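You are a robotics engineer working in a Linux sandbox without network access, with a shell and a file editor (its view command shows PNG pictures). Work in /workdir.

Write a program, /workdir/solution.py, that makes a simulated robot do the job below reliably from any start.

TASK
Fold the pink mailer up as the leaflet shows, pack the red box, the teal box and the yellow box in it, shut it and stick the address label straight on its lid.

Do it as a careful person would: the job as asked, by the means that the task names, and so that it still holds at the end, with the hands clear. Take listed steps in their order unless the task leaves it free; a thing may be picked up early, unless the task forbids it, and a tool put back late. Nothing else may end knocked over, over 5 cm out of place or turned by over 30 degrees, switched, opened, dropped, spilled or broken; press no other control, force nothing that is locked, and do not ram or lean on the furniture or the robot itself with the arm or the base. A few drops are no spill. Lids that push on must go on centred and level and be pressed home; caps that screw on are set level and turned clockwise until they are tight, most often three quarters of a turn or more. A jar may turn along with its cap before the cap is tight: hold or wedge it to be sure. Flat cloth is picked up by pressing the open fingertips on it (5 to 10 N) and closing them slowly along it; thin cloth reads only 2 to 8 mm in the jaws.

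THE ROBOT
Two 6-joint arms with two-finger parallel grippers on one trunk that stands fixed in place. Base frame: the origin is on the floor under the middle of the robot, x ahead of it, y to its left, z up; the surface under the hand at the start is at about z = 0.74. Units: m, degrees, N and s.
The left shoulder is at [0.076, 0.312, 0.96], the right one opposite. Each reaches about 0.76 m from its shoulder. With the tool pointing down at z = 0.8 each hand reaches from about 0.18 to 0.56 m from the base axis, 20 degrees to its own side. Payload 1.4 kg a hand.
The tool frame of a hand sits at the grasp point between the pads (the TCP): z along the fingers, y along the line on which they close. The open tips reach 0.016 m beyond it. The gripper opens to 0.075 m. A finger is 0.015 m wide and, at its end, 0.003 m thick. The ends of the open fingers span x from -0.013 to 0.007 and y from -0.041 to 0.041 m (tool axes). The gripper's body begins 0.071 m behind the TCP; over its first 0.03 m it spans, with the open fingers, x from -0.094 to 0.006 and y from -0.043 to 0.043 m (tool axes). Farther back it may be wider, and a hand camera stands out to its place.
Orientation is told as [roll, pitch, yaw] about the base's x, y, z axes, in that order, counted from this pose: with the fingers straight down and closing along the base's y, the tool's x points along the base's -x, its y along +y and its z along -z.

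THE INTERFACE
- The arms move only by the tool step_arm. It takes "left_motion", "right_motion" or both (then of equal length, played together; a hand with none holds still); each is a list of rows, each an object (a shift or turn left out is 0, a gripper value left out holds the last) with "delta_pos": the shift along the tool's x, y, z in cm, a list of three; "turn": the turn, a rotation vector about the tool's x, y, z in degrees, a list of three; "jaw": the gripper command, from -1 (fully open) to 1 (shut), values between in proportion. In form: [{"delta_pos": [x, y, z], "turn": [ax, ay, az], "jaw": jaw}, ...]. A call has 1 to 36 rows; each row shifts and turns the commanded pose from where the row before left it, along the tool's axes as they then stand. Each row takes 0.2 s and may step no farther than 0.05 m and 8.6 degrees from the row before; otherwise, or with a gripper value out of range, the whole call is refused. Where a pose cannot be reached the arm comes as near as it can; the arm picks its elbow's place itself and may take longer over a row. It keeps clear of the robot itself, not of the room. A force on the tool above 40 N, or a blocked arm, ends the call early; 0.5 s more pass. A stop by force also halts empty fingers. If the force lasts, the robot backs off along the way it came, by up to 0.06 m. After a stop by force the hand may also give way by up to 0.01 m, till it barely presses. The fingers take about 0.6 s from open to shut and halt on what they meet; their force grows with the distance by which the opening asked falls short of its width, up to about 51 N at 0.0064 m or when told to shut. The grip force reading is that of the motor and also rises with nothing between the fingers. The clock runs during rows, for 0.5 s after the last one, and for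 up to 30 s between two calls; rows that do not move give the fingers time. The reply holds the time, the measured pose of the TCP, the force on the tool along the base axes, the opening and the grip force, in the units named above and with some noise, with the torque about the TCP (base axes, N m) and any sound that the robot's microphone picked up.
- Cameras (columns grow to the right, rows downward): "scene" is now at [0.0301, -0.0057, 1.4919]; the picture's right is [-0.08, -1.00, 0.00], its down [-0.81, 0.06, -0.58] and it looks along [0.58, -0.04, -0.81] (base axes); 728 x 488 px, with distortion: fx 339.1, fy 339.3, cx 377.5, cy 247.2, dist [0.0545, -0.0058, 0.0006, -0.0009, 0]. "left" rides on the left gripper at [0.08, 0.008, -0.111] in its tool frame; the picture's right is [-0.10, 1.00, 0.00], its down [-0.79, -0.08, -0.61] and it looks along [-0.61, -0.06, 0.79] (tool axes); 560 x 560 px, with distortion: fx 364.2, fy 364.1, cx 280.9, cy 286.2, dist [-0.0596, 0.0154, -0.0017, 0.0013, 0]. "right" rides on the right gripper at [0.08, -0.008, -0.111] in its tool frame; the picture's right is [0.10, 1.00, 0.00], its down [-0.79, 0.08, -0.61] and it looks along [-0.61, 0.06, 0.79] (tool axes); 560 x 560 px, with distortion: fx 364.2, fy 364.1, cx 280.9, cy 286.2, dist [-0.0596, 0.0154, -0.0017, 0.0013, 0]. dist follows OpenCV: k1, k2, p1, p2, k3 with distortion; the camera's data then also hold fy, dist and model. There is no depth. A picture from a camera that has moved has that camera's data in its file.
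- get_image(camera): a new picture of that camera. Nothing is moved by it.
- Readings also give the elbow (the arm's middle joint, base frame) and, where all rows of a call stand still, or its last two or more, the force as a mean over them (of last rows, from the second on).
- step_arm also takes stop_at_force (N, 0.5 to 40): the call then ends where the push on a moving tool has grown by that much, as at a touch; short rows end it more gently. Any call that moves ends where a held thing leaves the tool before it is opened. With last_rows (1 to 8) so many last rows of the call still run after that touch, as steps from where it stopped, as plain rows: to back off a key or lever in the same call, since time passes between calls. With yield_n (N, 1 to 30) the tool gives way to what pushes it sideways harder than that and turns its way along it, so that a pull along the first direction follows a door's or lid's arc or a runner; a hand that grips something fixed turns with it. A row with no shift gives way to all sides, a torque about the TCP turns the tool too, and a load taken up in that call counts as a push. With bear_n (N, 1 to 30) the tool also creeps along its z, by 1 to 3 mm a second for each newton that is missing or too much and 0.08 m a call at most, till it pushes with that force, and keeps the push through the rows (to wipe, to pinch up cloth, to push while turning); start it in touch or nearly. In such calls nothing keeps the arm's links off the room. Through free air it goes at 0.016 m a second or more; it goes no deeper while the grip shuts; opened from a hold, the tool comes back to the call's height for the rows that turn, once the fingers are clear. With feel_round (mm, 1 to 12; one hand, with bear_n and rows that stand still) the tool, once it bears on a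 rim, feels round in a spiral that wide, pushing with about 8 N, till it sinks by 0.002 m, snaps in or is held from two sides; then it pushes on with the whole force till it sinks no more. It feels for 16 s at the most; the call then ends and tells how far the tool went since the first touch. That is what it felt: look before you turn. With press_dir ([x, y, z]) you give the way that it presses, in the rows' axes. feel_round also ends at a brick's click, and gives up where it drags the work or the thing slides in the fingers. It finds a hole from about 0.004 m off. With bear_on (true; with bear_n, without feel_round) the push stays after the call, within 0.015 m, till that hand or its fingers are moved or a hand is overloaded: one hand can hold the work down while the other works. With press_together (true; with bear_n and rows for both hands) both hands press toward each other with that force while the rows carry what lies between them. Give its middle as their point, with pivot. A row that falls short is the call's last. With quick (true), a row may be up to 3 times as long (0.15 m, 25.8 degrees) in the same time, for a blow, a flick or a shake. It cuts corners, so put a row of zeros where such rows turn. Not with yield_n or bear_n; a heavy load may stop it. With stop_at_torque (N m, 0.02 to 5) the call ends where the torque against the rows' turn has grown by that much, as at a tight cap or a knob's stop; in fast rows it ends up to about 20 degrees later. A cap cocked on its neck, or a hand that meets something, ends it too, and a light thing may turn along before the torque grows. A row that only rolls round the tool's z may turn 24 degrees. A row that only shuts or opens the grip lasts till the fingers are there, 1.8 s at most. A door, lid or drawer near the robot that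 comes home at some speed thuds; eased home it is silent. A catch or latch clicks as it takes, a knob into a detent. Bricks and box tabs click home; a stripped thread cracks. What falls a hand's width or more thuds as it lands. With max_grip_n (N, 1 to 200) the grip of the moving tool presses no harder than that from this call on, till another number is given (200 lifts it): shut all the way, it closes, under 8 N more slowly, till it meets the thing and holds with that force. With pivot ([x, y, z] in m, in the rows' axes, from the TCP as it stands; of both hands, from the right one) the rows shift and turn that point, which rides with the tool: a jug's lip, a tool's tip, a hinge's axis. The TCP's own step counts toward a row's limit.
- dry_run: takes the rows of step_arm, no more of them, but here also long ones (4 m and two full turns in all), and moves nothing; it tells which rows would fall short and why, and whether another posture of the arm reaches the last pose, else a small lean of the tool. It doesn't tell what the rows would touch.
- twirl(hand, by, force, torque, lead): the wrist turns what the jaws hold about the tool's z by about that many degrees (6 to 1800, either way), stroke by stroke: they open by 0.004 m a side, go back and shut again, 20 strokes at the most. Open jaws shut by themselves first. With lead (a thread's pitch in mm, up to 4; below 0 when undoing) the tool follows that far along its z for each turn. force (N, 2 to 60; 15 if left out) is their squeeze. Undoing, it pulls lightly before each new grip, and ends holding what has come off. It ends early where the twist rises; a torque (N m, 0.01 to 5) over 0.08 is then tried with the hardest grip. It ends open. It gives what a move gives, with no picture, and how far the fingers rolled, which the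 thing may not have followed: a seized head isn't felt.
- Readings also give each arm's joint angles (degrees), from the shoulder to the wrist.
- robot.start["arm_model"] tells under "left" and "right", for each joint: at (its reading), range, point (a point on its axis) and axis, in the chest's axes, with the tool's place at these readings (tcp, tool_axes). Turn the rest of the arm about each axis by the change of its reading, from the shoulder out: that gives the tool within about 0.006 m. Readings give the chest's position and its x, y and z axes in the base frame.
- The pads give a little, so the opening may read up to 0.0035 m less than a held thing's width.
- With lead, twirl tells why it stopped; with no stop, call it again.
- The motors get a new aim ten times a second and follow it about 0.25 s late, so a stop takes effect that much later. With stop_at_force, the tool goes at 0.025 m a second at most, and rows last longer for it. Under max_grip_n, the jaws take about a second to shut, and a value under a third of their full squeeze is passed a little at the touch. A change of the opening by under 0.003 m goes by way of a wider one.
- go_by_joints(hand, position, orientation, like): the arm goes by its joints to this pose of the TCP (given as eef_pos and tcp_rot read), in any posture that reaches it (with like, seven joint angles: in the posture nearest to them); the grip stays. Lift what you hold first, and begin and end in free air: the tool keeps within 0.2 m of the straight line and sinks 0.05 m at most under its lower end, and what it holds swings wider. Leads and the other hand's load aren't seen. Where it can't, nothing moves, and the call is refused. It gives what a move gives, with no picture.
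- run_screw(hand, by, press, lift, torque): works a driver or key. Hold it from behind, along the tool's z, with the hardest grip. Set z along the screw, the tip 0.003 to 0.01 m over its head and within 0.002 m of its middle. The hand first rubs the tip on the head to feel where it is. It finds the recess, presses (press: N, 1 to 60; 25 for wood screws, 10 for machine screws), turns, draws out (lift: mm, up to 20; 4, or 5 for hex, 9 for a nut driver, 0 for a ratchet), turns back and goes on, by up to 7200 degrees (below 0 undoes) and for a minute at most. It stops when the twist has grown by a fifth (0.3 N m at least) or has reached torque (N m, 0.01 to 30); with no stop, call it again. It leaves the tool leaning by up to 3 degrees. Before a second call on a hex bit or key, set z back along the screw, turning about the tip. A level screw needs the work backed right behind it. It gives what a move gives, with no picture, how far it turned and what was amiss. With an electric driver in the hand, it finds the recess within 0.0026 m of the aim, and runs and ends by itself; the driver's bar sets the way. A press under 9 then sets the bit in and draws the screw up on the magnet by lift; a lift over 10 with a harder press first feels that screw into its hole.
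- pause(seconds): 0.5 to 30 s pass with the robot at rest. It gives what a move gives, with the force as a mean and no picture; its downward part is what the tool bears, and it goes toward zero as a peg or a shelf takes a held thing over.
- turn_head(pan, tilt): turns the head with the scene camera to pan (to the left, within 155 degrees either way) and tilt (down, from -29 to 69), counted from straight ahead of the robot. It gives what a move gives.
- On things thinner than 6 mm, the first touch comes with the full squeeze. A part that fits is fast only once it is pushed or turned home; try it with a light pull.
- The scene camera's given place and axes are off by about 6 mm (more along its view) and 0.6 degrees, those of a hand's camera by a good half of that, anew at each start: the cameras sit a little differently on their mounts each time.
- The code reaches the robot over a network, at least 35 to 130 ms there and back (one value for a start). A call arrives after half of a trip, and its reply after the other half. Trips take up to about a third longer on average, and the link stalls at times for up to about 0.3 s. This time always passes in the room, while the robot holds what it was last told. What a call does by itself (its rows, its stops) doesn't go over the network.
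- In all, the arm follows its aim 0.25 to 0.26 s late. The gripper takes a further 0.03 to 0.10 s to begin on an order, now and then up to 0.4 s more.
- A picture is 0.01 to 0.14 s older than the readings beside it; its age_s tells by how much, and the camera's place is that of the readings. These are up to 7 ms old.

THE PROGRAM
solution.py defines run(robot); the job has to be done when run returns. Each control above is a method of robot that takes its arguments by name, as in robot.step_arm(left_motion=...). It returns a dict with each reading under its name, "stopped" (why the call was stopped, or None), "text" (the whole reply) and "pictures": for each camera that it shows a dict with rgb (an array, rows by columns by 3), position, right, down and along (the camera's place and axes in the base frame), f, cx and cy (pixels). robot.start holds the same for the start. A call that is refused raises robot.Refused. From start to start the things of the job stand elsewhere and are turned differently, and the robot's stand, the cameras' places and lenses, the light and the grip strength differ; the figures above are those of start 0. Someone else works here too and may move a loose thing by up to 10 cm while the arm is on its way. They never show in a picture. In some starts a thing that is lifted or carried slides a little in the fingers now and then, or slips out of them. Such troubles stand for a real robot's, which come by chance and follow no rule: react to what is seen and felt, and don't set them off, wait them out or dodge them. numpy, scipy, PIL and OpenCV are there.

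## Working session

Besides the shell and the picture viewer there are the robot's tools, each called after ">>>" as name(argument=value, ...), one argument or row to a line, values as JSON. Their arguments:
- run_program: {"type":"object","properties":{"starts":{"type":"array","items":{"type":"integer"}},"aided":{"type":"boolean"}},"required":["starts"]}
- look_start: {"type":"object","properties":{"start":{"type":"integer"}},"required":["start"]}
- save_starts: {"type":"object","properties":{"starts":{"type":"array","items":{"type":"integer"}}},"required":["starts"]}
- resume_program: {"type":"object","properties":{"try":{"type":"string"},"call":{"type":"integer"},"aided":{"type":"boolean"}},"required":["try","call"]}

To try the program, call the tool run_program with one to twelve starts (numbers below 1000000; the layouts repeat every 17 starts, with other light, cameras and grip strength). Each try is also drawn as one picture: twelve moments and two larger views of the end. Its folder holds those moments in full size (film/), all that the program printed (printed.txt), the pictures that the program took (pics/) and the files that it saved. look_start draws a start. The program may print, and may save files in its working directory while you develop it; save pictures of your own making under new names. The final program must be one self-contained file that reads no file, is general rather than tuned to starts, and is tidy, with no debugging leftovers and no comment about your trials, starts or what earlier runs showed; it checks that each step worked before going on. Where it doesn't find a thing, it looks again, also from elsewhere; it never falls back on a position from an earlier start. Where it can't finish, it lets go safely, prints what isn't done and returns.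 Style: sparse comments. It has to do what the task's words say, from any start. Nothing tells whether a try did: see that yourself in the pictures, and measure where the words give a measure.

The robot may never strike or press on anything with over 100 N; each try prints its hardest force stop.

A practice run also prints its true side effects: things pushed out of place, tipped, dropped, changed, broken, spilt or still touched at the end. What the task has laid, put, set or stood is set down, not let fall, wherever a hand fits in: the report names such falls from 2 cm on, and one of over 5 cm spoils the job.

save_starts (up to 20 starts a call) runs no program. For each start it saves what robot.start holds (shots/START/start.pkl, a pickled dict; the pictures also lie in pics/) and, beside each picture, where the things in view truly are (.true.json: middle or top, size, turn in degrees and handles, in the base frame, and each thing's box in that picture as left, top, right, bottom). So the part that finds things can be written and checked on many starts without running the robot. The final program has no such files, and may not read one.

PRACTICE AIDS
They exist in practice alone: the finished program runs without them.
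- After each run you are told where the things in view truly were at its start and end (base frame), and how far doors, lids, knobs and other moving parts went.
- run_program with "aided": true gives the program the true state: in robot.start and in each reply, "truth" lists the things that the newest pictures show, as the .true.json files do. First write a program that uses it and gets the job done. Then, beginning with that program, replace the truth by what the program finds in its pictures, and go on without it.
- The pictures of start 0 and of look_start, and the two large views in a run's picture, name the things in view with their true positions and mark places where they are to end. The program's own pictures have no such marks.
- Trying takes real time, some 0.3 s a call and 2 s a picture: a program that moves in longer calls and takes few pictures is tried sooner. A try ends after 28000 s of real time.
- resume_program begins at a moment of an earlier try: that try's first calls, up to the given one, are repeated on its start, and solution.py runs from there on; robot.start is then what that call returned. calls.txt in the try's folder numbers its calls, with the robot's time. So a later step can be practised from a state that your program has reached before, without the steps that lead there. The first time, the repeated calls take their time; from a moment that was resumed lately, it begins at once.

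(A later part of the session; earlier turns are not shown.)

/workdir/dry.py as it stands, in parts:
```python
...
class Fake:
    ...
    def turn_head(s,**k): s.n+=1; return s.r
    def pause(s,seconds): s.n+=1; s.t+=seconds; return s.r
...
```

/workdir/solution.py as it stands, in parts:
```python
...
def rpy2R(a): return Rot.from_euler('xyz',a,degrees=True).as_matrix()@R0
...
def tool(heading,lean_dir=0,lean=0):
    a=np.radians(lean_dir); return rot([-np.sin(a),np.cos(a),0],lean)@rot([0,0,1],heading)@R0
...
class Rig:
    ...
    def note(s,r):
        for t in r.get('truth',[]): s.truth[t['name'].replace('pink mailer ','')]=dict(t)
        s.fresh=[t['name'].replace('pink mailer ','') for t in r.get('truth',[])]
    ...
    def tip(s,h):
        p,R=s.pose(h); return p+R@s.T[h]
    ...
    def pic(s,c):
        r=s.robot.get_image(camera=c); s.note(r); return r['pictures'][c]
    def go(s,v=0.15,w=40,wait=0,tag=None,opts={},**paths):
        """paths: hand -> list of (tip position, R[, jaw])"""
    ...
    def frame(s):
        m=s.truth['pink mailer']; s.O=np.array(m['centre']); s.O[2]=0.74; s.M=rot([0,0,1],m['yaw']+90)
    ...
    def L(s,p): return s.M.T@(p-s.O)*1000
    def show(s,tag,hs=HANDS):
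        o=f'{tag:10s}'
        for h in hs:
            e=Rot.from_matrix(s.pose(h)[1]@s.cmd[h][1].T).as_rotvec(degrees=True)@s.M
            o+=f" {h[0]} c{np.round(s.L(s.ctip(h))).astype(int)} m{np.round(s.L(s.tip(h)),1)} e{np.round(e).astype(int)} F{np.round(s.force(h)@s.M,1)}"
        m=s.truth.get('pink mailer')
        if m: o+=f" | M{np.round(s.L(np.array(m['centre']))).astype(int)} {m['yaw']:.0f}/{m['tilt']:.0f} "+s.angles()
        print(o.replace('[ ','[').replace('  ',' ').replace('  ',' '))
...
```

```bash
cd /workdir; ls; cat lib0.py; cat lib1.py; cat body.py; cat mk
```

```text
body.py
dry.py
geo.py
kin.py
lib0.py
lib1.py
mk
pics
runs
sheet.py
shots
solution.py
start0
t.py
tmp
import numpy as np, cv2, pickle
from scipy.spatial.transform import Rotation as Rot
np.set_printoptions(precision=4,suppress=True,linewidth=200)
R0=np.diag([-1.,1,-1])
def rpy2R(a): return Rot.from_euler('xyz',a,degrees=True).as_matrix()@R0
def R2rpy(R): return Rot.from_matrix(R@R0).as_euler('xyz',degrees=True)
def ik(h,p,R):
    b=np.array([0.06,0.3 if h=='left' else -0.3,0.96]); W=p-R@np.array([0.044,0,0.1662])-b
    a=np.arctan2(W[1],W[0]); u=np.array([np.cos(a),np.sin(a),0]); n=np.array([-np.sin(a),np.cos(a),0])
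    z=R[:,2]; side=np.arcsin(np.clip(z@n,-1,1)); ph=np.arctan2(-z[2],z@u)
    a5=np.sin(ph)*u+np.cos(ph)*np.array([0,0,1.])
    r=W@u-0.02-0.0741*np.cos(ph); hh=W[2]+0.0741*np.sin(ph)
    L1,L2=0.264,np.hypot(0.245,0.06); d=np.hypot(r,hh)
    c=(L1*L1+d*d-L2*L2)/(2*L1*d)
    if abs(c)>1: return None
    q2=np.pi/2-np.arctan2(hh,r)-np.arccos(c)
    e=np.array([r-L1*np.sin(q2),hh-L1*np.cos(q2)])
    fp=np.arctan2(0.06,0.245)-np.arctan2(e[1],e[0])
    q3=np.pi/2+fp-q2; q4=ph-fp
    y0=np.cross(z,-a5); roll=np.arctan2(R[:,0]@y0,R[:,0]@-a5)
    s=1 if h=='right' else -1
    return np.degrees([s*a,q2,q3,q4,np.pi/2-s*side,s*roll])
LO=np.array([-148,-88,2,-88,2,-118.]);HI=np.array([173,118,175,88,178,118.])
def margin(h,p,R):
    q=ik(h,np.array(p,float),R)
    return -99 if q is None else min((q-LO).min(),(HI-q).min())
def camK(c): return np.array([[c['f'],0,c['cx']],[0,c.get('fy',c['f']),c['cy']],[0,0,1.]]),np.array(c['dist'],float)
def camR(c): return np.array([c['right'],c['down'],c['along']],float).T
def rays(c,uv):
    K,D=camK(c); n=cv2.undistortPoints(np.array(uv,float).reshape(-1,1,2),K,D).reshape(-1,2)
    return np.c_[n,np.ones(len(n))]@camR(c).T
def onz(c,uv,z):
    d=rays(c,uv); o=np.array(c['position']); return o+d*((z-o[2])/d[:,2])[:,None]
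def proj(c,P):
    K,D=camK(c); X=(np.array(P,float).reshape(-1,3)-c['position'])@camR(c)
    x,y=X[:,0]/X[:,2],X[:,1]/X[:,2]; r=x*x+y*y; k=1+D[0]*r+D[1]*r*r+D[4]*r**3
    return np.c_[K[0,0]*(x*k+2*D[2]*x*y+D[3]*(r+2*x*x))+K[0,2],K[1,1]*(y*k+D[2]*(r+2*y*y)+2*D[3]*x*y)+K[1,2]]
def loadpic(path):
    import json
    c=json.load(open(path+'.json')); c['rgb']=cv2.imread(path+'.png')[:,:,::-1].copy(); c['position']=np.array(c['position']); return c
def plane_view(c,O,U,V,ur,vr,res):
    us=np.arange(ur[1],ur[0],-res); vs=np.arange(vr[1],vr[0],-res)
    P=O+us[:,None,None]*U+vs[None,:,None]*V
    uv=proj(c,P.reshape(-1,3)).reshape(len(us),len(vs),2).astype(np.float32)
    return cv2.remap(c['rgb'],uv[...,0],uv[...,1],cv2.INTER_CUBIC)
HANDS=('left','right')
TIP=np.array([-0.003,0,0.016])
def rot(axis,deg): return Rot.from_rotvec(np.array(axis,float)/np.linalg.norm(axis)*np.radians(deg)).as_matrix()
def aim(z,y):
    z=np.array(z,float); z/=np.linalg.norm(z); y=np.array(y,float); y=y-z*(y@z); y/=np.linalg.norm(y)
    return np.array([np.cross(y,z),y,z]).T
def tool(heading,lean_dir=0,lean=0):
    a=np.radians(lean_dir); return rot([-np.sin(a),np.cos(a),0],lean)@rot([0,0,1],heading)@R0
def pad(side,w=0.075): return TIP+[0,side*w/2,0]
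class Rig:
    def __init__(s,robot):
        s.robot=robot; s.r=robot.start; s.cmd={}; s.jaw={}; s.truth={}; s.T={h:TIP for h in HANDS}
        s.note(robot.start)
        for h in HANDS: s.cmd[h]=s.pose(h); s.jaw[h]=1-2*s.r[h+'_grip_width']/0.075
    def note(s,r):
        for t in r.get('truth',[]): s.truth[t['name'].replace('pink mailer ','')]=dict(t)
        s.fresh=[t['name'].replace('pink mailer ','') for t in r.get('truth',[])]
    def pose(s,h): return np.array(s.r[h+'_eef_pos']),rpy2R(s.r[h+'_tcp_rot'])
    def tip(s,h):
        p,R=s.pose(h); return p+R@s.T[h]
    def force(s,h): return np.array(s.r[h+'_wrist_force'])
    def pic(s,c):
        r=s.robot.get_image(camera=c); s.note(r); return r['pictures'][c]
    def go(s,v=0.15,w=40,wait=0,tag=None,opts={},**paths):
        """paths: hand -> list of (tip position, R[, jaw])"""
        seq={}
        for h,pts in paths.items():
            if isinstance(pts,tuple): pts=[pts]
            T=s.T[h]; p0,Ra=s.cmd[h]; t0=p0+Ra@T; j0=s.jaw[h]; out=[]
            for pt in pts:
                t1=t0 if pt[0] is None else np.array(pt[0],float); Rb=Ra if pt[1] is None else pt[1]; j1=pt[2] if len(pt)>2 else j0
                rv=Rot.from_matrix(Ra.T@Rb).as_rotvec()
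                n=int(max(1,np.ceil(np.linalg.norm(t1-t0)/min(0.045,v*0.2)-1e-6),np.ceil(np.degrees(np.linalg.norm(rv))/min(8.4,w*0.2)-1e-6)))
                for i in range(1,n+1):
                    R=Ra@Rot.from_rotvec(rv*i/n).as_matrix(); out.append((t0+(t1-t0)*i/n-R@T,R,j0+(j1-j0)*i/n))
                t0,Ra,j0=t1,Rb,j1
            m=min(margin(h,p,R) for p,R,_ in out)
            if m<1: print('!! margin',h,round(m),tag)
            seq[h]=out
        n=max(len(o) for o in seq.values())+wait
        for h in seq: seq[h]+=[seq[h][-1]]*(n-len(seq[h]))
        for a in range(0,n,36):
            kw={}
            for h in seq:
                p0,Ra=s.cmd[h]; rows=[]
                for p,R,j in seq[h][a:a+36]:
                    rows.append({'delta_pos':[float(x) for x in Ra.T@(p-p0)*100],'turn':[float(x) for x in Rot.from_matrix(Ra.T@R).as_rotvec(degrees=True)],'jaw':float(np.clip(j,-1,1))})
                    p0,Ra=p,R
                kw[h+'_motion']=rows; s.cmd[h]=(p0,Ra); s.jaw[h]=j
            s.r=s.robot.step_arm(**kw,**opts); s.note(s.r)
            if s.r['stopped']:
                print('STOP',tag,s.r['stopped'])
                for h in seq: s.cmd[h]=s.pose(h)
                break
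            s.extra(tag)
        if tag is not None: s.show(tag,list(seq))
        return s.r
    def extra(s,tag=None):
        known=('clock','left_','right_','chest','head pan','left joints allow','right joints allow')
        x=[l for l in s.r['text'].split('\n') if not l.startswith(known)]
        if x: print('   >>',tag,x)
    def ctip(s,h): return s.cmd[h][0]+s.cmd[h][1]@s.T[h]
    def angles(s):
        sh=lambda n:''.join(w[0] for w in n.split()).upper() if n!='lid' else 'LID'
        return ' '.join(f"{sh(n)}{s.truth[n]['now']:.0f}" for n in sorted(s.fresh) if 'now' in s.truth[n] and abs(s.truth[n]['now'])>0.5)
    def frame(s):
        m=s.truth['pink mailer']; s.O=np.array(m['centre']); s.O[2]=0.74; s.M=rot([0,0,1],m['yaw']+90)
    def W(s,u,v,z): return s.O+s.M@np.array([u,v,z])/1000
    def L(s,p): return s.M.T@(p-s.O)*1000
    def show(s,tag,hs=HANDS):
        o=f'{tag:10s}'
        for h in hs:
            e=Rot.from_matrix(s.pose(h)[1]@s.cmd[h][1].T).as_rotvec(degrees=True)@s.M
            o+=f" {h[0]} c{np.round(s.L(s.ctip(h))).astype(int)} m{np.round(s.L(s.tip(h)),1)} e{np.round(e).astype(int)} F{np.round(s.force(h)@s.M,1)}"
        m=s.truth.get('pink mailer')
        if m: o+=f" | M{np.round(s.L(np.array(m['centre']))).astype(int)} {m['yaw']:.0f}/{m['tilt']:.0f} "+s.angles()
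        print(o.replace('[ ','[').replace('  ',' ').replace('  ',' '))
def jw(w): return 1-2*w/0.075
def run(robot):
    g=Rig(robot); g.frame(); W=g.W; M=g.M
    D=rpy2R([0,0,0])
    g.go(left=([0.3,0.45,0.94],D,-1),right=([0.3,-0.45,0.94],D,1),v=0.22)
    robot.turn_head(pan=0,tilt=62)
    g.pic('scene')
    h='left'; R=M@tool(-90); v=35
    g.go(left=(W(-87,v,40),R,-1))
    g.go(left=(W(-87,v,14),R,-1),v=0.05)
    e=g.L(g.tip(h))-[-87,v,14]
    g.go(left=(W(-87-e[0],v-e[1],-18-e[2]),R),v=0.04,wait=1,tag='land')
    g.pic('left')
    g.go(left=(None,None,1),wait=6,opts=dict(max_grip_n=8),tag='squeeze'); w=g.r['left_grip_width']; print(w,g.r['left_grasp_force'])
    g.pic('left')
    g.T[h]=pad(1,w+0.003); c=g.L(g.ctip(h))
    for a in (5,10,15,20,30,40,48):
        g.go(left=(W(*c),M@tool(-90,0,a)),w=15,wait=1,tag='roll'); print(g.r['left_grip_width'],g.r['left_grasp_force'])
        if a in (20,48): g.pic('left')
    g.go(left=(None,None,-1),wait=3,tag='open')
    g.go(left=(W(c[0]+10,c[1],30),None),tag='up')
    g.pic('left')
    for i in range(2):
        g.r=robot.pause(seconds=3); g.note(g.r); g.show('wait',[])
#!/bin/sh
cd /workdir; cat lib0.py lib1.py ${1:-body.py} > solution.py; date +%T
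```

```bash
cd /workdir; cat dry.py; cat geo.py; cat sheet.py; ls runs runs/013*; ls runs/013*/pics
```

```text
import sys,pickle,json,numpy as np
sys.path.insert(0,'/workdir')
import importlib.util
sp=importlib.util.spec_from_file_location('sol','/workdir/solution.py'); S=importlib.util.module_from_spec(sp); sp.loader.exec_module(S)
from scipy.spatial.transform import Rotation as Rot
class Fake:
    class Refused(Exception): pass
    def __init__(s,k):
        s.start=pickle.load(open(f'/workdir/shots/{k}/start.pkl','rb')); T={}
        for c in ['scene','left','right']:
            for t in json.load(open(f'/workdir/shots/{k}/pics/000_{c}.true.json'))['things']: T[t['name']]=t
        s.start['truth']=list(T.values()); s.r=dict(s.start); s.t=0; s.n=0; s.log=[]
        s.P={h:(np.array(s.r[h+'_eef_pos']),S.rpy2R(s.r[h+'_tcp_rot'])) for h in('left','right')}; s.J={'left':-1,'right':-1}
    def step_arm(s,**kw):
        n=max(len(kw.get(h+'_motion',[])) for h in s.P); s.n+=1; s.t+=0.2*n+0.55
        for i in range(n):
            for h in s.P:
                if h+'_motion' not in kw: continue
                row=kw[h+'_motion'][i]; p,R=s.P[h]
                assert np.linalg.norm(row['delta_pos'])<=5 and np.linalg.norm(row['turn'])<=8.6,row
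                s.P[h]=(p+R@row['delta_pos']/100,R@Rot.from_rotvec(row['turn'],degrees=True).as_matrix()); s.J[h]=row.get('jaw',s.J[h])
            s.log.append((s.n,dict(s.P),dict(s.J)))
        s.r=dict(s.r)
        for h in s.P: s.r[h+'_eef_pos']=s.P[h][0]; s.r[h+'_tcp_rot']=S.R2rpy(s.P[h][1]); s.r[h+'_grip_width']=(1-s.J[h])/2*0.075
        return s.r
    def get_image(s,camera): s.n+=1; return s.r
    def turn_head(s,**k): s.n+=1; return s.r
    def pause(s,seconds): s.n+=1; s.t+=seconds; return s.r
if __name__=='__main__':
    import io,contextlib
    f=Fake(int(sys.argv[1])); b=io.StringIO()
    with contextlib.redirect_stdout(b): S.run(f)
    print('\n'.join(l for l in b.getvalue().split('\n') if '!!' in l or len(sys.argv)>2)); print('calls',f.n,'time',round(f.t))
    import geo
    worst={}
    for n,P,J in f.log:
        C={h:geo.cloud(h,*P[h],(1-J[h])/2*0.075) for h in P}
        for key,val,lim in [('arms',geo.armdist(C['left'],C['right']),0.012)]+[('plat '+h,geo.platdist(C[h]),0.01) for h in C]+[('table '+h,geo.tabledist(C[h]),0.005) for h in C]:
            if val[0]<lim and val[0]<worst.get((n,key),(9,))[0]: worst[(n,key)]=val
    for k,v in worst.items(): print(k,round(v[0]*1000),*v[1:])
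# geometric model of the hands and the mailer, for planning only
from lib0 import *
from scipy.spatial import cKDTree, ConvexHull
def rot(axis,deg): return Rot.from_rotvec(np.array(axis,float)/np.linalg.norm(axis)*np.radians(deg)).as_matrix()
def surf(V,step=0.004):
    V=np.array(V,float); H=ConvexHull(V); out=[]
    for a,b,c in V[H.simplices]:
        n=int(np.ceil(max(np.linalg.norm(b-a),np.linalg.norm(c-a),np.linalg.norm(b-c))/step)); i,j=np.meshgrid(np.arange(n+1),np.arange(n+1)); k=i+j<=n
        out.append(a+np.outer(i[k]/n,b-a)+np.outer(j[k]/n,c-a))
    P=np.vstack(out); _,ix=np.unique(np.round(P/step*1.3).astype(int),axis=0,return_index=True)
    return np.vstack([V[H.vertices],P[ix]])
def box(x,y,z): return np.array([[a,b,c] for a in x for b in y for c in z])
def cyl(p,q,r):
    p=np.array(p,float);q=np.array(q,float);d=(q-p)/np.linalg.norm(q-p);a=np.cross(d,[.3,.5,.8]);a/=np.linalg.norm(a);b=np.cross(d,a)
    return np.array([e+r*(np.cos(t)*a+np.sin(t)*b) for e in(p,q) for t in np.arange(12)*np.pi/6])
PROF=[(0,-.007,.0025),(.026,-.028,.006),(.045,-.052,.014),(.056,-.075,.019),(.064,-.094,.022),(.087,-.094,.022)]
FING=[np.array([[x,y,0.016-h] for h,x0,t in PROF[i:i+2] for x in(x0,.007) for y in(0,t)]) for i in range(5)]
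def camparts(s): 
    c=np.array([0.08,-0.008*s,-0.111]); al=np.array([-0.607,0.0607*s,0.792]); ri=np.array([0.0995*s,0.995,0]); dn=np.cross(al,ri)
    return [c+box([-.013,.013],[-.013,.013],[-.024,-0.002])@np.array([ri,dn,al]),cyl([-.02,0,-.125],c-al*.014,0.005)]
BODY=[box([-.094,.006],[-.043,.043],[-.071,-.101]),cyl([-.044,0,-.1],[-.044,0,-.15],.031)]
# wrist pieces in the frame (a5, lateral, tool z) at the wrist point
WR=[cyl([0,0,.02],[0,0,-.035],.031)]
# link 4 in the frame (a5, n, d) at the wrist point
L4=[cyl([.03,0,0],[.085,0,0],.031),box([.0,.07],[-.03,.03],[-.074,-.035]),cyl([0,-.04,-.0741],[0,.04,-.0741],.033)]
# forearm in the frame (along, n, up) at the wrist pitch point
FA=[box([-.255,-.02],[-.028,.028],[-.028,.03])]
UA=[box([-.02,.29],[-.05,.05],[-.035,.035])]
_c={}
def S(key,L,step):
    if key not in _c: _c[key]=[surf(V,step) for V in L]
    return _c[key]
def parts(h,p,R,w,cloud=True):
    s=1 if h=='right' else -1; out={}
    f=(lambda k,L,st:S(k,L,st)) if cloud else (lambda k,L,st:L)
    for k,sd in (('f+',1),('f-',-1)): out[k]=[(V*[1,sd,1]+[0,sd*w/2,0])@R.T+p for V in f('f',FING,.003)]
    out['body']=[V@R.T+p for V in f('b',BODY,.005)]
    out['cam']=[V@R.T+p for V in f('c'+h,camparts(s),.004)]
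    b=np.array([0.06,-0.3*s,0.96]); Wp=p-R@np.array([0.044,0,0.1662]); Wd=Wp-b
    a=np.arctan2(Wd[1],Wd[0]); u=np.array([np.cos(a),np.sin(a),0]); n=np.array([-np.sin(a),np.cos(a),0]); z=R[:,2]; Z=np.array([0,0,1.])
    ph=np.arctan2(-z[2],z@u); a5=np.sin(ph)*u+np.cos(ph)*Z; d=np.cos(ph)*u-np.sin(ph)*Z
    out['wrist']=[V@np.array([a5,np.cross(z,a5),z])+Wp for V in f('w',WR,.006)]
    out['l4']=[V@np.array([a5,n,d])+Wp for V in f('l4',L4,.006)]
    q=ik(h,p,R)
    if q is not None:
        fp=np.radians(q[1]+q[2]-90); al=np.cos(fp)*u-np.sin(fp)*Z; up=np.sin(fp)*u+np.cos(fp)*Z
        out['fore']=[V@np.array([al,n,up])+Wp-0.0741*d for V in f('fa',FA,.008)]
        q2=np.radians(q[1]); al=np.sin(q2)*u+np.cos(q2)*Z
        out['upper']=[V@np.array([al,n,np.cross(al,n)])+b+0.02*u for V in f('ua',UA,.012)]
    return out
def cloud(h,p,R,w):
    o=parts(h,p,R,w); N=[];P=[]
    for k,L in o.items():
        for V in L: P.append(V); N+=[k]*len(V)
    return np.vstack(P),np.array(N)
def armdist(A,B):
    (P,N),(Q,K)=A,B; d,i=cKDTree(P).query(Q,distance_upper_bound=0.08); j=d.argmin()
    return (d[j],N[i[j]],K[j]) if np.isfinite(d[j]) else (0.08,'-','-')
def platdist(C):
    P,N=C; k=N!='upper'; P=P[k]; e=np.c_[P[:,0]-0.165,P[:,2]-0.862]
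    d=np.linalg.norm(np.maximum(e,0),axis=1)+np.minimum(e.max(1),0); i=d.argmin(); return d[i],N[k][i]
def tabledist(C):
    P,N=C; k=(N!='f+')&(N!='f-'); i=P[k,2].argmin(); return P[k][i,2]-0.74,N[k][i]
import cv2, numpy as np, glob, sys, os
# usage: sheet.py run pattern [cols] [scale] [from] [to]
run=sorted(glob.glob('/workdir/runs/*'))[-1] if sys.argv[1]=='-' else glob.glob('/workdir/runs/'+sys.argv[1]+'_*')[0]
f=[x for x in sorted(glob.glob(run+'/pics/*.png'),key=lambda p:int(os.path.basename(p).split('_')[0])) if any(k in os.path.basename(x) for k in sys.argv[2].split(',')) or sys.argv[2]=='all']
cols=int(sys.argv[3]) if len(sys.argv)>3 else 3; sc=float(sys.argv[4]) if len(sys.argv)>4 else 1
f=f[int(sys.argv[5]) if len(sys.argv)>5 else 0:int(sys.argv[6]) if len(sys.argv)>6 else None]
ims=[]
for n in f:
    i=cv2.imread(n)
    if 'scene' in n: i=cv2.resize(i[60:420,200:560],(560,560),interpolation=cv2.INTER_CUBIC)
    else: i=cv2.rotate(i,cv2.ROTATE_180)
    i=cv2.resize(i,None,fx=sc,fy=sc,interpolation=cv2.INTER_AREA if sc<1 else cv2.INTER_CUBIC)
    cv2.putText(i,os.path.basename(n)[:-4],(4,16),0,0.55,(0,255,255),1); ims.append(i)
while len(ims)%cols: ims.append(np.zeros_like(ims[0]))
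cv2.imwrite('/workdir/tmp/a.png',np.vstack([np.hstack(ims[k:k+cols]) for k in range(0,len(ims),cols)])); print(run,len(f))
runs:
002_start1
003_start0
004_start0
005_start12
006_start4
007_start0
008_start0
009_start0
010_start10
011_start10
012_start10
013_start10

runs/013_start10:
calls.txt
film
film.png
pics
printed.txt
solution.py
000_left.json
000_left.png
000_right.json
000_right.png
000_scene.json
000_scene.png
003_scene.json
003_scene.png
008_left.json
008_left.png
011_left.json
011_left.png
017_left.json
017_left.png
021_left.json
021_left.png
025_left.json
025_left.png
```

```bash
cd /workdir; cat runs/013_start10/printed.txt; python3 sheet.py 013 left 3 0.8 1; nproc; free -g
```

```text
land  l c[-88 38 -25] m[-86.2 32.7 1.8] e[-1 0 1] F[-0.7 0.8 9.3] | M[0 0 1] -52/0 
squeeze l c[-88 38 -25] m[-85.4 32.7 1.6] e[-1 -1 0] F[-0.9 1.2 12.1] | M[1 0 1] -52/0 
0.0707 5.3
roll  l c[-51 38 -25] m[-42.2 32.7 1.5] e[-1 -3 0] F[1.2 2. 7.9] | M[-2 0 1] -52/0 FW1
0.0462 0.0
roll  l c[-51 38 -25] m[-38.2 32.6 -0.1] e[-1 -3 0] F[2. 0.3 7.7] | M[-4 -1 1] -52/0 FW1
0.0285 0.3
roll  l c[-51 38 -25] m[-38. 32.3 -3.5] e[-1 -3 0] F[3.5 1.7 5.5] | M[-8 0 1] -52/0 FW1
0.0122 0.0
roll  l c[-51 38 -25] m[-39.4 32.1 -7.9] e[-1 -3 0] F[1.6 -0.7 4.2] | M[-10 0 1] -52/0 
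0.0 4.8
roll  l c[-51 38 -25] m[-44.5 33. -13.6] e[-1 -1 0] F[0.5 1.9 1.7] | M[-10 0 1] -52/0 
0.0 4.9
roll  l c[-51 38 -25] m[-49.3 35.1 -19. ] e[-1 -1 0] F[-1. 2.2 1.2] | M[-10 0 1] -52/0 
0.0 4.5
roll  l c[-51 38 -25] m[-50.1 37. -21. ] e[0 -1 0] F[-1. 1.9 0.2] | M[-10 0 1] -52/0 
0.0 4.6
open  l c[-51 38 -25] m[-67.7 39.5 2.7] e[2 5 2] F[-2.3 0.6 5.9] | M[-8 0 1] -52/0 
!! margin left -6 up
   >> up ['left hand out of reach, approached as far as the arm can: row 2 (row 2: joint 4 at its end (1 is at the shoulder); short by 0.018 m and 0.0 degrees)']
up   l c[-41 38 30] m[-55.1 42.2 6.7] e[1 2 1] F[0.9 -2.9 -0.5] | M[-6 1 1] -52/0 
wait  | M[-6 1 1] -52/0 
wait  | M[-6 1 1] -52/0 
/workdir/runs/013_start10 5
2
               total        used        free      shared  buff/cache   available
Mem:               3           0           3           0           0           3
Swap:              0           0           0
```

View /workdir/tmp/a.png

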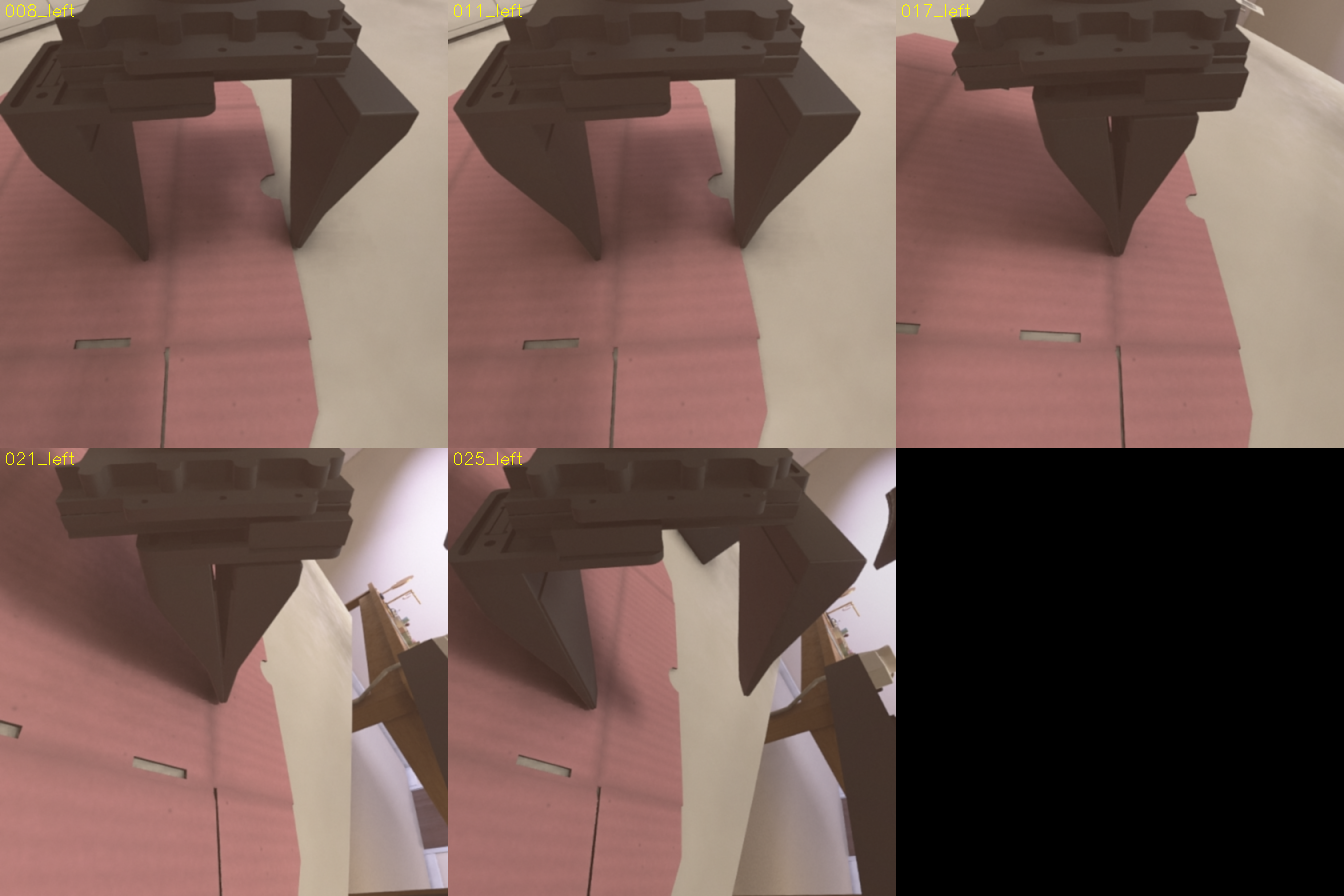

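View /workdir/start0/pics/000_scene.png

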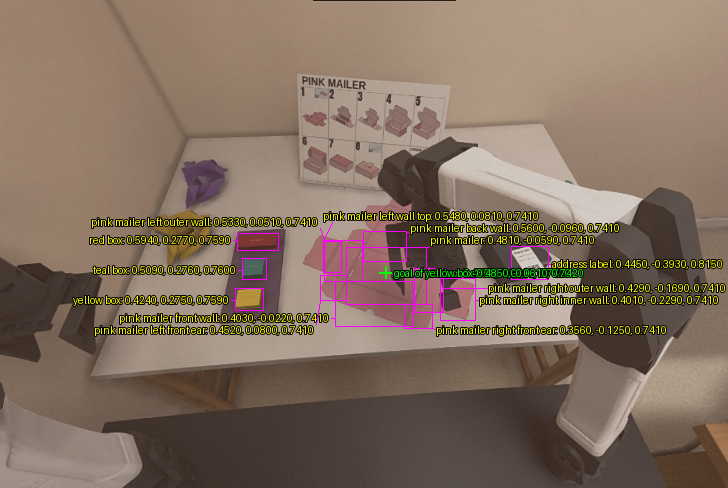

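```bash
cd /workdir; sed -n '/^def run/,$p' runs/012_start10/solution.py; cat runs/012_start10/printed.txt; cat runs/012_start10/calls.txt | cut -c1-100 | head -40
```

```text
def run(robot):
    g=Rig(robot); g.frame(); W=g.W; M=g.M
    D=rpy2R([0,0,0])
    g.go(left=([0.3,0.45,0.94],D,1),right=([0.3,-0.45,0.94],D,1),v=0.22)
    robot.turn_head(pan=0,tilt=62)
    g.pic('scene')
    RL=M@tool(-70,110,15)
    g.go(left=(W(35,70,40),RL,1))
    g.go(left=(W(35,70,-35),RL,1),v=0.04,wait=2)
    for name,RR,T in (('side+8',tool(90,180,8),TIP),('heel',tool(0,180,10),TIP+[-.004,0,0]),('pad',tool(90,180,12),pad(1))):
        RR=M@RR; g.T['right']=T; print(name)
        g.go(right=(W(-135,-60,40),RR,1 if name!='pad' else -1))
        c,m=touch(g,'right',-124,-60,RR,1 if name!='pad' else -1); g.show('land',['right'])
        u=c[0]+22
        g.go(right=(W(u,c[1],m[2]-3),RR),v=0.04,wait=1,tag='push')
        u+=35
        g.go(right=(W(u,c[1],m[2]-4),RR),v=0.04,wait=1,tag='push')
        for dz in (3,8,13,20,28):
            g.go(right=(W(u,c[1],m[2]+dz),RR),v=0.02,wait=1,tag='up')
        g.pic('right')
        g.go(right=(W(-135,c[1],25),RR),v=0.05,tag='away')
        if g.truth['front wall']['now']>6: break
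side+8
land  r c[-124 -56 -7] m[-120.8 -58.7 2.8] e[0 -1 0] F[-0.7 0.2 4. ] | M[1 -1 1] -52/0 
push  r c[-102 -56 0] m[-112.8 -58.8 2.4] e[0 2 -1] F[-4.8 -1.2 3.5] | M[1 -1 1] -52/0 
push  r c[-67 -56 -1] m[-112.2 -59.9 1.2] e[-1 9 -1] F[-6.6 -0.6 3.3] | M[1 -1 1] -52/0 
up   r c[-67 -56 6] m[-111.1 -60.3 1.8] e[-1 9 -1] F[-5.2 -1.5 0.8] | M[2 -1 1] -51/0 
up   r c[-67 -56 11] m[-109.2 -61.9 2.6] e[-1 9 -1] F[-4.4 -2.2 0.7] | M[3 -1 1] -51/0 FW1
up   r c[-67 -56 16] m[-108.9 -62.  2.9] e[-1 9 -1] F[-4.9 -0.9 0.1] | M[3 -1 1] -51/0 FW1
up   r c[-67 -56 23] m[-108.8 -62.  4.2] e[-1 9 -1] F[-4.7 -3.2 -0.3] | M[3 -1 1] -51/0 FW1
up   r c[-67 -56 31] m[-108.3 -63.  7.2] e[-1 9 -1] F[-2.5 -2.1 -1.4] | M[3 -1 1] -51/0 FW4
away  r c[-135 -56 25] m[-138.1 -59.5 19.4] e[-1 1 -1] F[2. -0.4 -0.5] | M[4 -2 1] -50/0 
heel
land  r c[-122 -59 -8] m[-124. -59.8 3.1] e[0 0 1] F[-3.2 0.5 5. ] | M[4 -2 1] -50/0 
push  r c[-100 -59 0] m[-112.1 -59.9 3. ] e[0 2 1] F[-1.8 -0. 1.8] | M[4 -2 1] -50/0 
push  r c[-65 -59 -1] m[-86.3 -61.7 2.3] e[0 4 1] F[-3.8 0.2 1.5] | M[17 -9 1] -43/0 
up   r c[-65 -59 6] m[-86.2 -62.1 2.9] e[0 4 0] F[-4.1 -1.1 -0.4] | M[17 -9 1] -43/0 
up   r c[-65 -59 11] m[-85.9 -61.4 3.9] e[0 4 0] F[-2.5 -0.9 0. ] | M[17 -9 1] -43/0 
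up   r c[-65 -59 16] m[-76.8 -62. 7.2] e[0 2 0] F[-0.1 -0.3 -1.1] | M[17 -9 1] -43/0 
up   r c[-65 -59 23] m[-74.1 -62.4 10.5] e[0 2 0] F[-0.2 0.8 -1.7] | M[17 -9 1] -43/0 
up   r c[-65 -59 31] m[-70. -62.4 18.9] e[0 1 0] F[0.2 -0.8 -0.2] | M[17 -9 1] -43/0 
away  r c[-135 -59 25] m[-137. -59.9 18.7] e[0 1 0] F[1.5 0.9 -0.5] | M[17 -9 1] -43/0 
pad
land  r c[-125 -61 -9] m[-120.8 -59.9 2.1] e[0 -1 -1] F[0. 0.5 5.2] | M[18 -10 1] -43/0 
push  r c[-103 -61 -1] m[-110. -60. 4.] e[0 1 -1] F[-1.9 -0.3 0.4] | M[18 -10 1] -43/0 
push  r c[-68 -61 -2] m[-85.6 -60.4 1.7] e[0 3 -1] F[-4.2 -0.4 1.5] | M[18 -10 1] -43/0 
up   r c[-68 -61 5] m[-85.4 -60.5 3.1] e[0 3 -1] F[-3.4 0.9 -0.1] | M[18 -10 1] -43/0 
up   r c[-68 -61 10] m[-77.8 -60.4 6.6] e[0 2 -1] F[-1.2 0.3 -0.2] | M[18 -10 1] -43/0 
up   r c[-68 -61 15] m[-76.1 -60.7 7.8] e[0 2 0] F[-0.7 -0.4 -0.6] | M[18 -10 1] -43/0 
up   r c[-68 -61 22] m[-73.7 -60.4 9.9] e[0 1 0] F[0.4 -0.2 -0.2] | M[18 -10 1] -43/0 
up   r c[-68 -61 30] m[-71.3 -59.7 17.6] e[0 1 0] F[-0.1 0.6 -0.7] | M[18 -10 1] -43/0 
away  r c[-135 -61 25] m[-135.9 -60.8 19.6] e[0 1 0] F[0.6 1.2 -0.2] | M[18 -10 1] -43/0 
1 2.6 s step_arm
2 3.7 s turn_head
3 3.7 s get_image
4 6.9 s step_arm
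5 9.8 s step_arm
6 13.8 s step_arm
7 14.6 s step_arm
8 15.3 s step_arm
9 16.6 s step_arm
10 18.0 s step_arm
11 19.8 s step_arm
12 20.9 s step_arm
13 22.1 s step_arm
14 23.2 s step_arm
15 24.4 s step_arm
16 25.5 s step_arm
17 25.6 s get_image
18 27.5 s step_arm
19 30.5 s step_arm
20 31.2 s step_arm
21 32.0 s step_arm
22 33.3 s step_arm
23 34.7 s step_arm
24 36.4 s step_arm
25 37.6 s step_arm
26 38.8 s step_arm
27 39.9 s step_arm
28 41.1 s step_arm
29 42.2 s step_arm
30 42.2 s get_image
31 44.2 s step_arm
32 47.2 s step_arm
33 47.9 s step_arm
34 48.7 s step_arm
35 50.0 s step_arm
36 51.4 s step_arm
37 53.1 s step_arm
38 54.3 s step_arm
39 55.4 s step_arm
40 56.6 s step_arm
```

View /workdir/runs/012_start10/film.png

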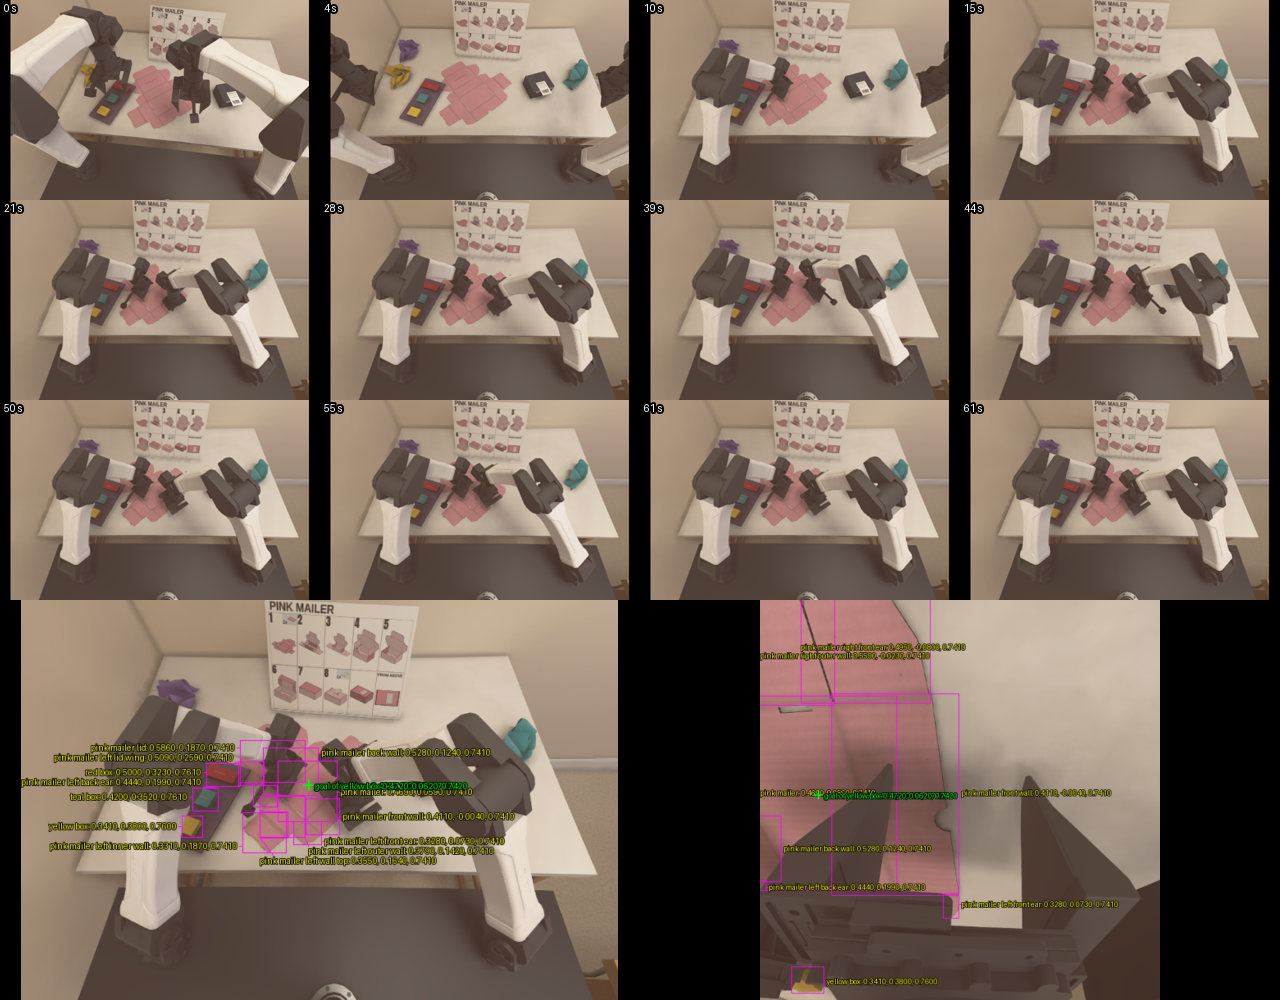

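```bash
cd /workdir; sed -n '/^def touch/,/^def run/p' runs/012_start10/solution.py > tmp/touch.py; cat tmp/touch.py; cat > body.py <<'EOF'
def touch(g,h,u,v,R,jaw):
    W=g.W
    g.go(**{h:(W(u,v,14),R,jaw)},v=0.05)
    e=g.L(g.tip(h))-[u,v,14]
    c=np.array([u-e[0],v-e[1],-7.])
    g.go(**{h:(W(*c),R,jaw)},v=0.03,wait=1)
    return c,g.L(g.tip(h))
def run(robot):
    g=Rig(robot); g.frame(); W=g.W; M=g.M
    D=rpy2R([0,0,0])
    g.go(left=([0.3,0.45,0.94],D,1),right=([0.3,-0.45,0.94],D,1),v=0.22)
    robot.turn_head(pan=0,tilt=62)
    g.pic('scene')
    RL=M@tool(-70,110,15)
    g.go(left=(W(35,60,40),RL,1))
    g.go(left=(W(35,60,-35),RL,1),v=0.04,wait=2)
    RR=M@tool(90,180,8)
    g.go(right=(W(-135,-45,40),RR,1))
    c,m=touch(g,'right',-124,-45,RR,1); g.show('land',['right'])
    u=c[0]+22
    g.go(right=(W(u,c[1],m[2]-3),RR),v=0.04,wait=1,tag='push')
    u+=35
    g.go(right=(W(u,c[1],m[2]-4),RR),v=0.04,wait=1,tag='push')
    for dz in (20,28,36,44,52):
        g.go(right=(W(u,c[1],m[2]+dz),RR),v=0.03,wait=1,tag='up')
    g.pic('right')
    FW=lambda: g.truth['front wall']['now']
    if FW()<10: return
    def rest():
        t=g.L(g.tip('right')); a=FW()
        g.go(right=(W(-135,c[1],t[2]),RR),v=0.08); b=FW()
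        g.r=robot.pause(seconds=4); g.note(g.r); print('MAX',a,'rest',b,FW())
    def sweep(goal,z):
        u=-56-z/np.tan(np.radians(max(FW(),20)))-15
        g.go(right=[(W(-135,c[1],z),RR),(W(u,c[1],z),RR)],v=0.08)
        for i in range(20):
            u+=8
            g.go(right=(W(u,c[1],z),RR),v=0.05,tag='sweep')
            if FW()>=goal: break
    for i in range(8):
        u+=4
        g.go(right=(W(u,c[1],m[2]+45),RR),v=0.05,tag='in')
        if FW()>45: break
    rest()
    if FW()<8: return
    z=min(35,62*np.sin(np.radians(FW()))-6)
    sweep(85,z); rest()
    g.pic('right')
    z=min(45,62*np.sin(np.radians(FW()))-6)
    sweep(115,z); rest()
    g.pic('right')
EOF
./mk; python3 - <<'EOF'
print()
EOF
```

```text
def touch(g,h,u,v,R,jaw=1,z0=14):
    g.go(**{h:(g.W(u,v,z0+10),R,jaw)})
    g.go(**{h:(g.W(u,v,z0),R,jaw)},v=0.05)
    e=g.L(g.tip(h))-[u,v,z0]
    g.go(**{h:(g.W(u-e[0],v-e[1],-4-e[2]),R,jaw)},v=0.04,wait=1)
    return g.L(g.ctip(h)),g.L(g.tip(h))
def run(robot):
21:52:41
```

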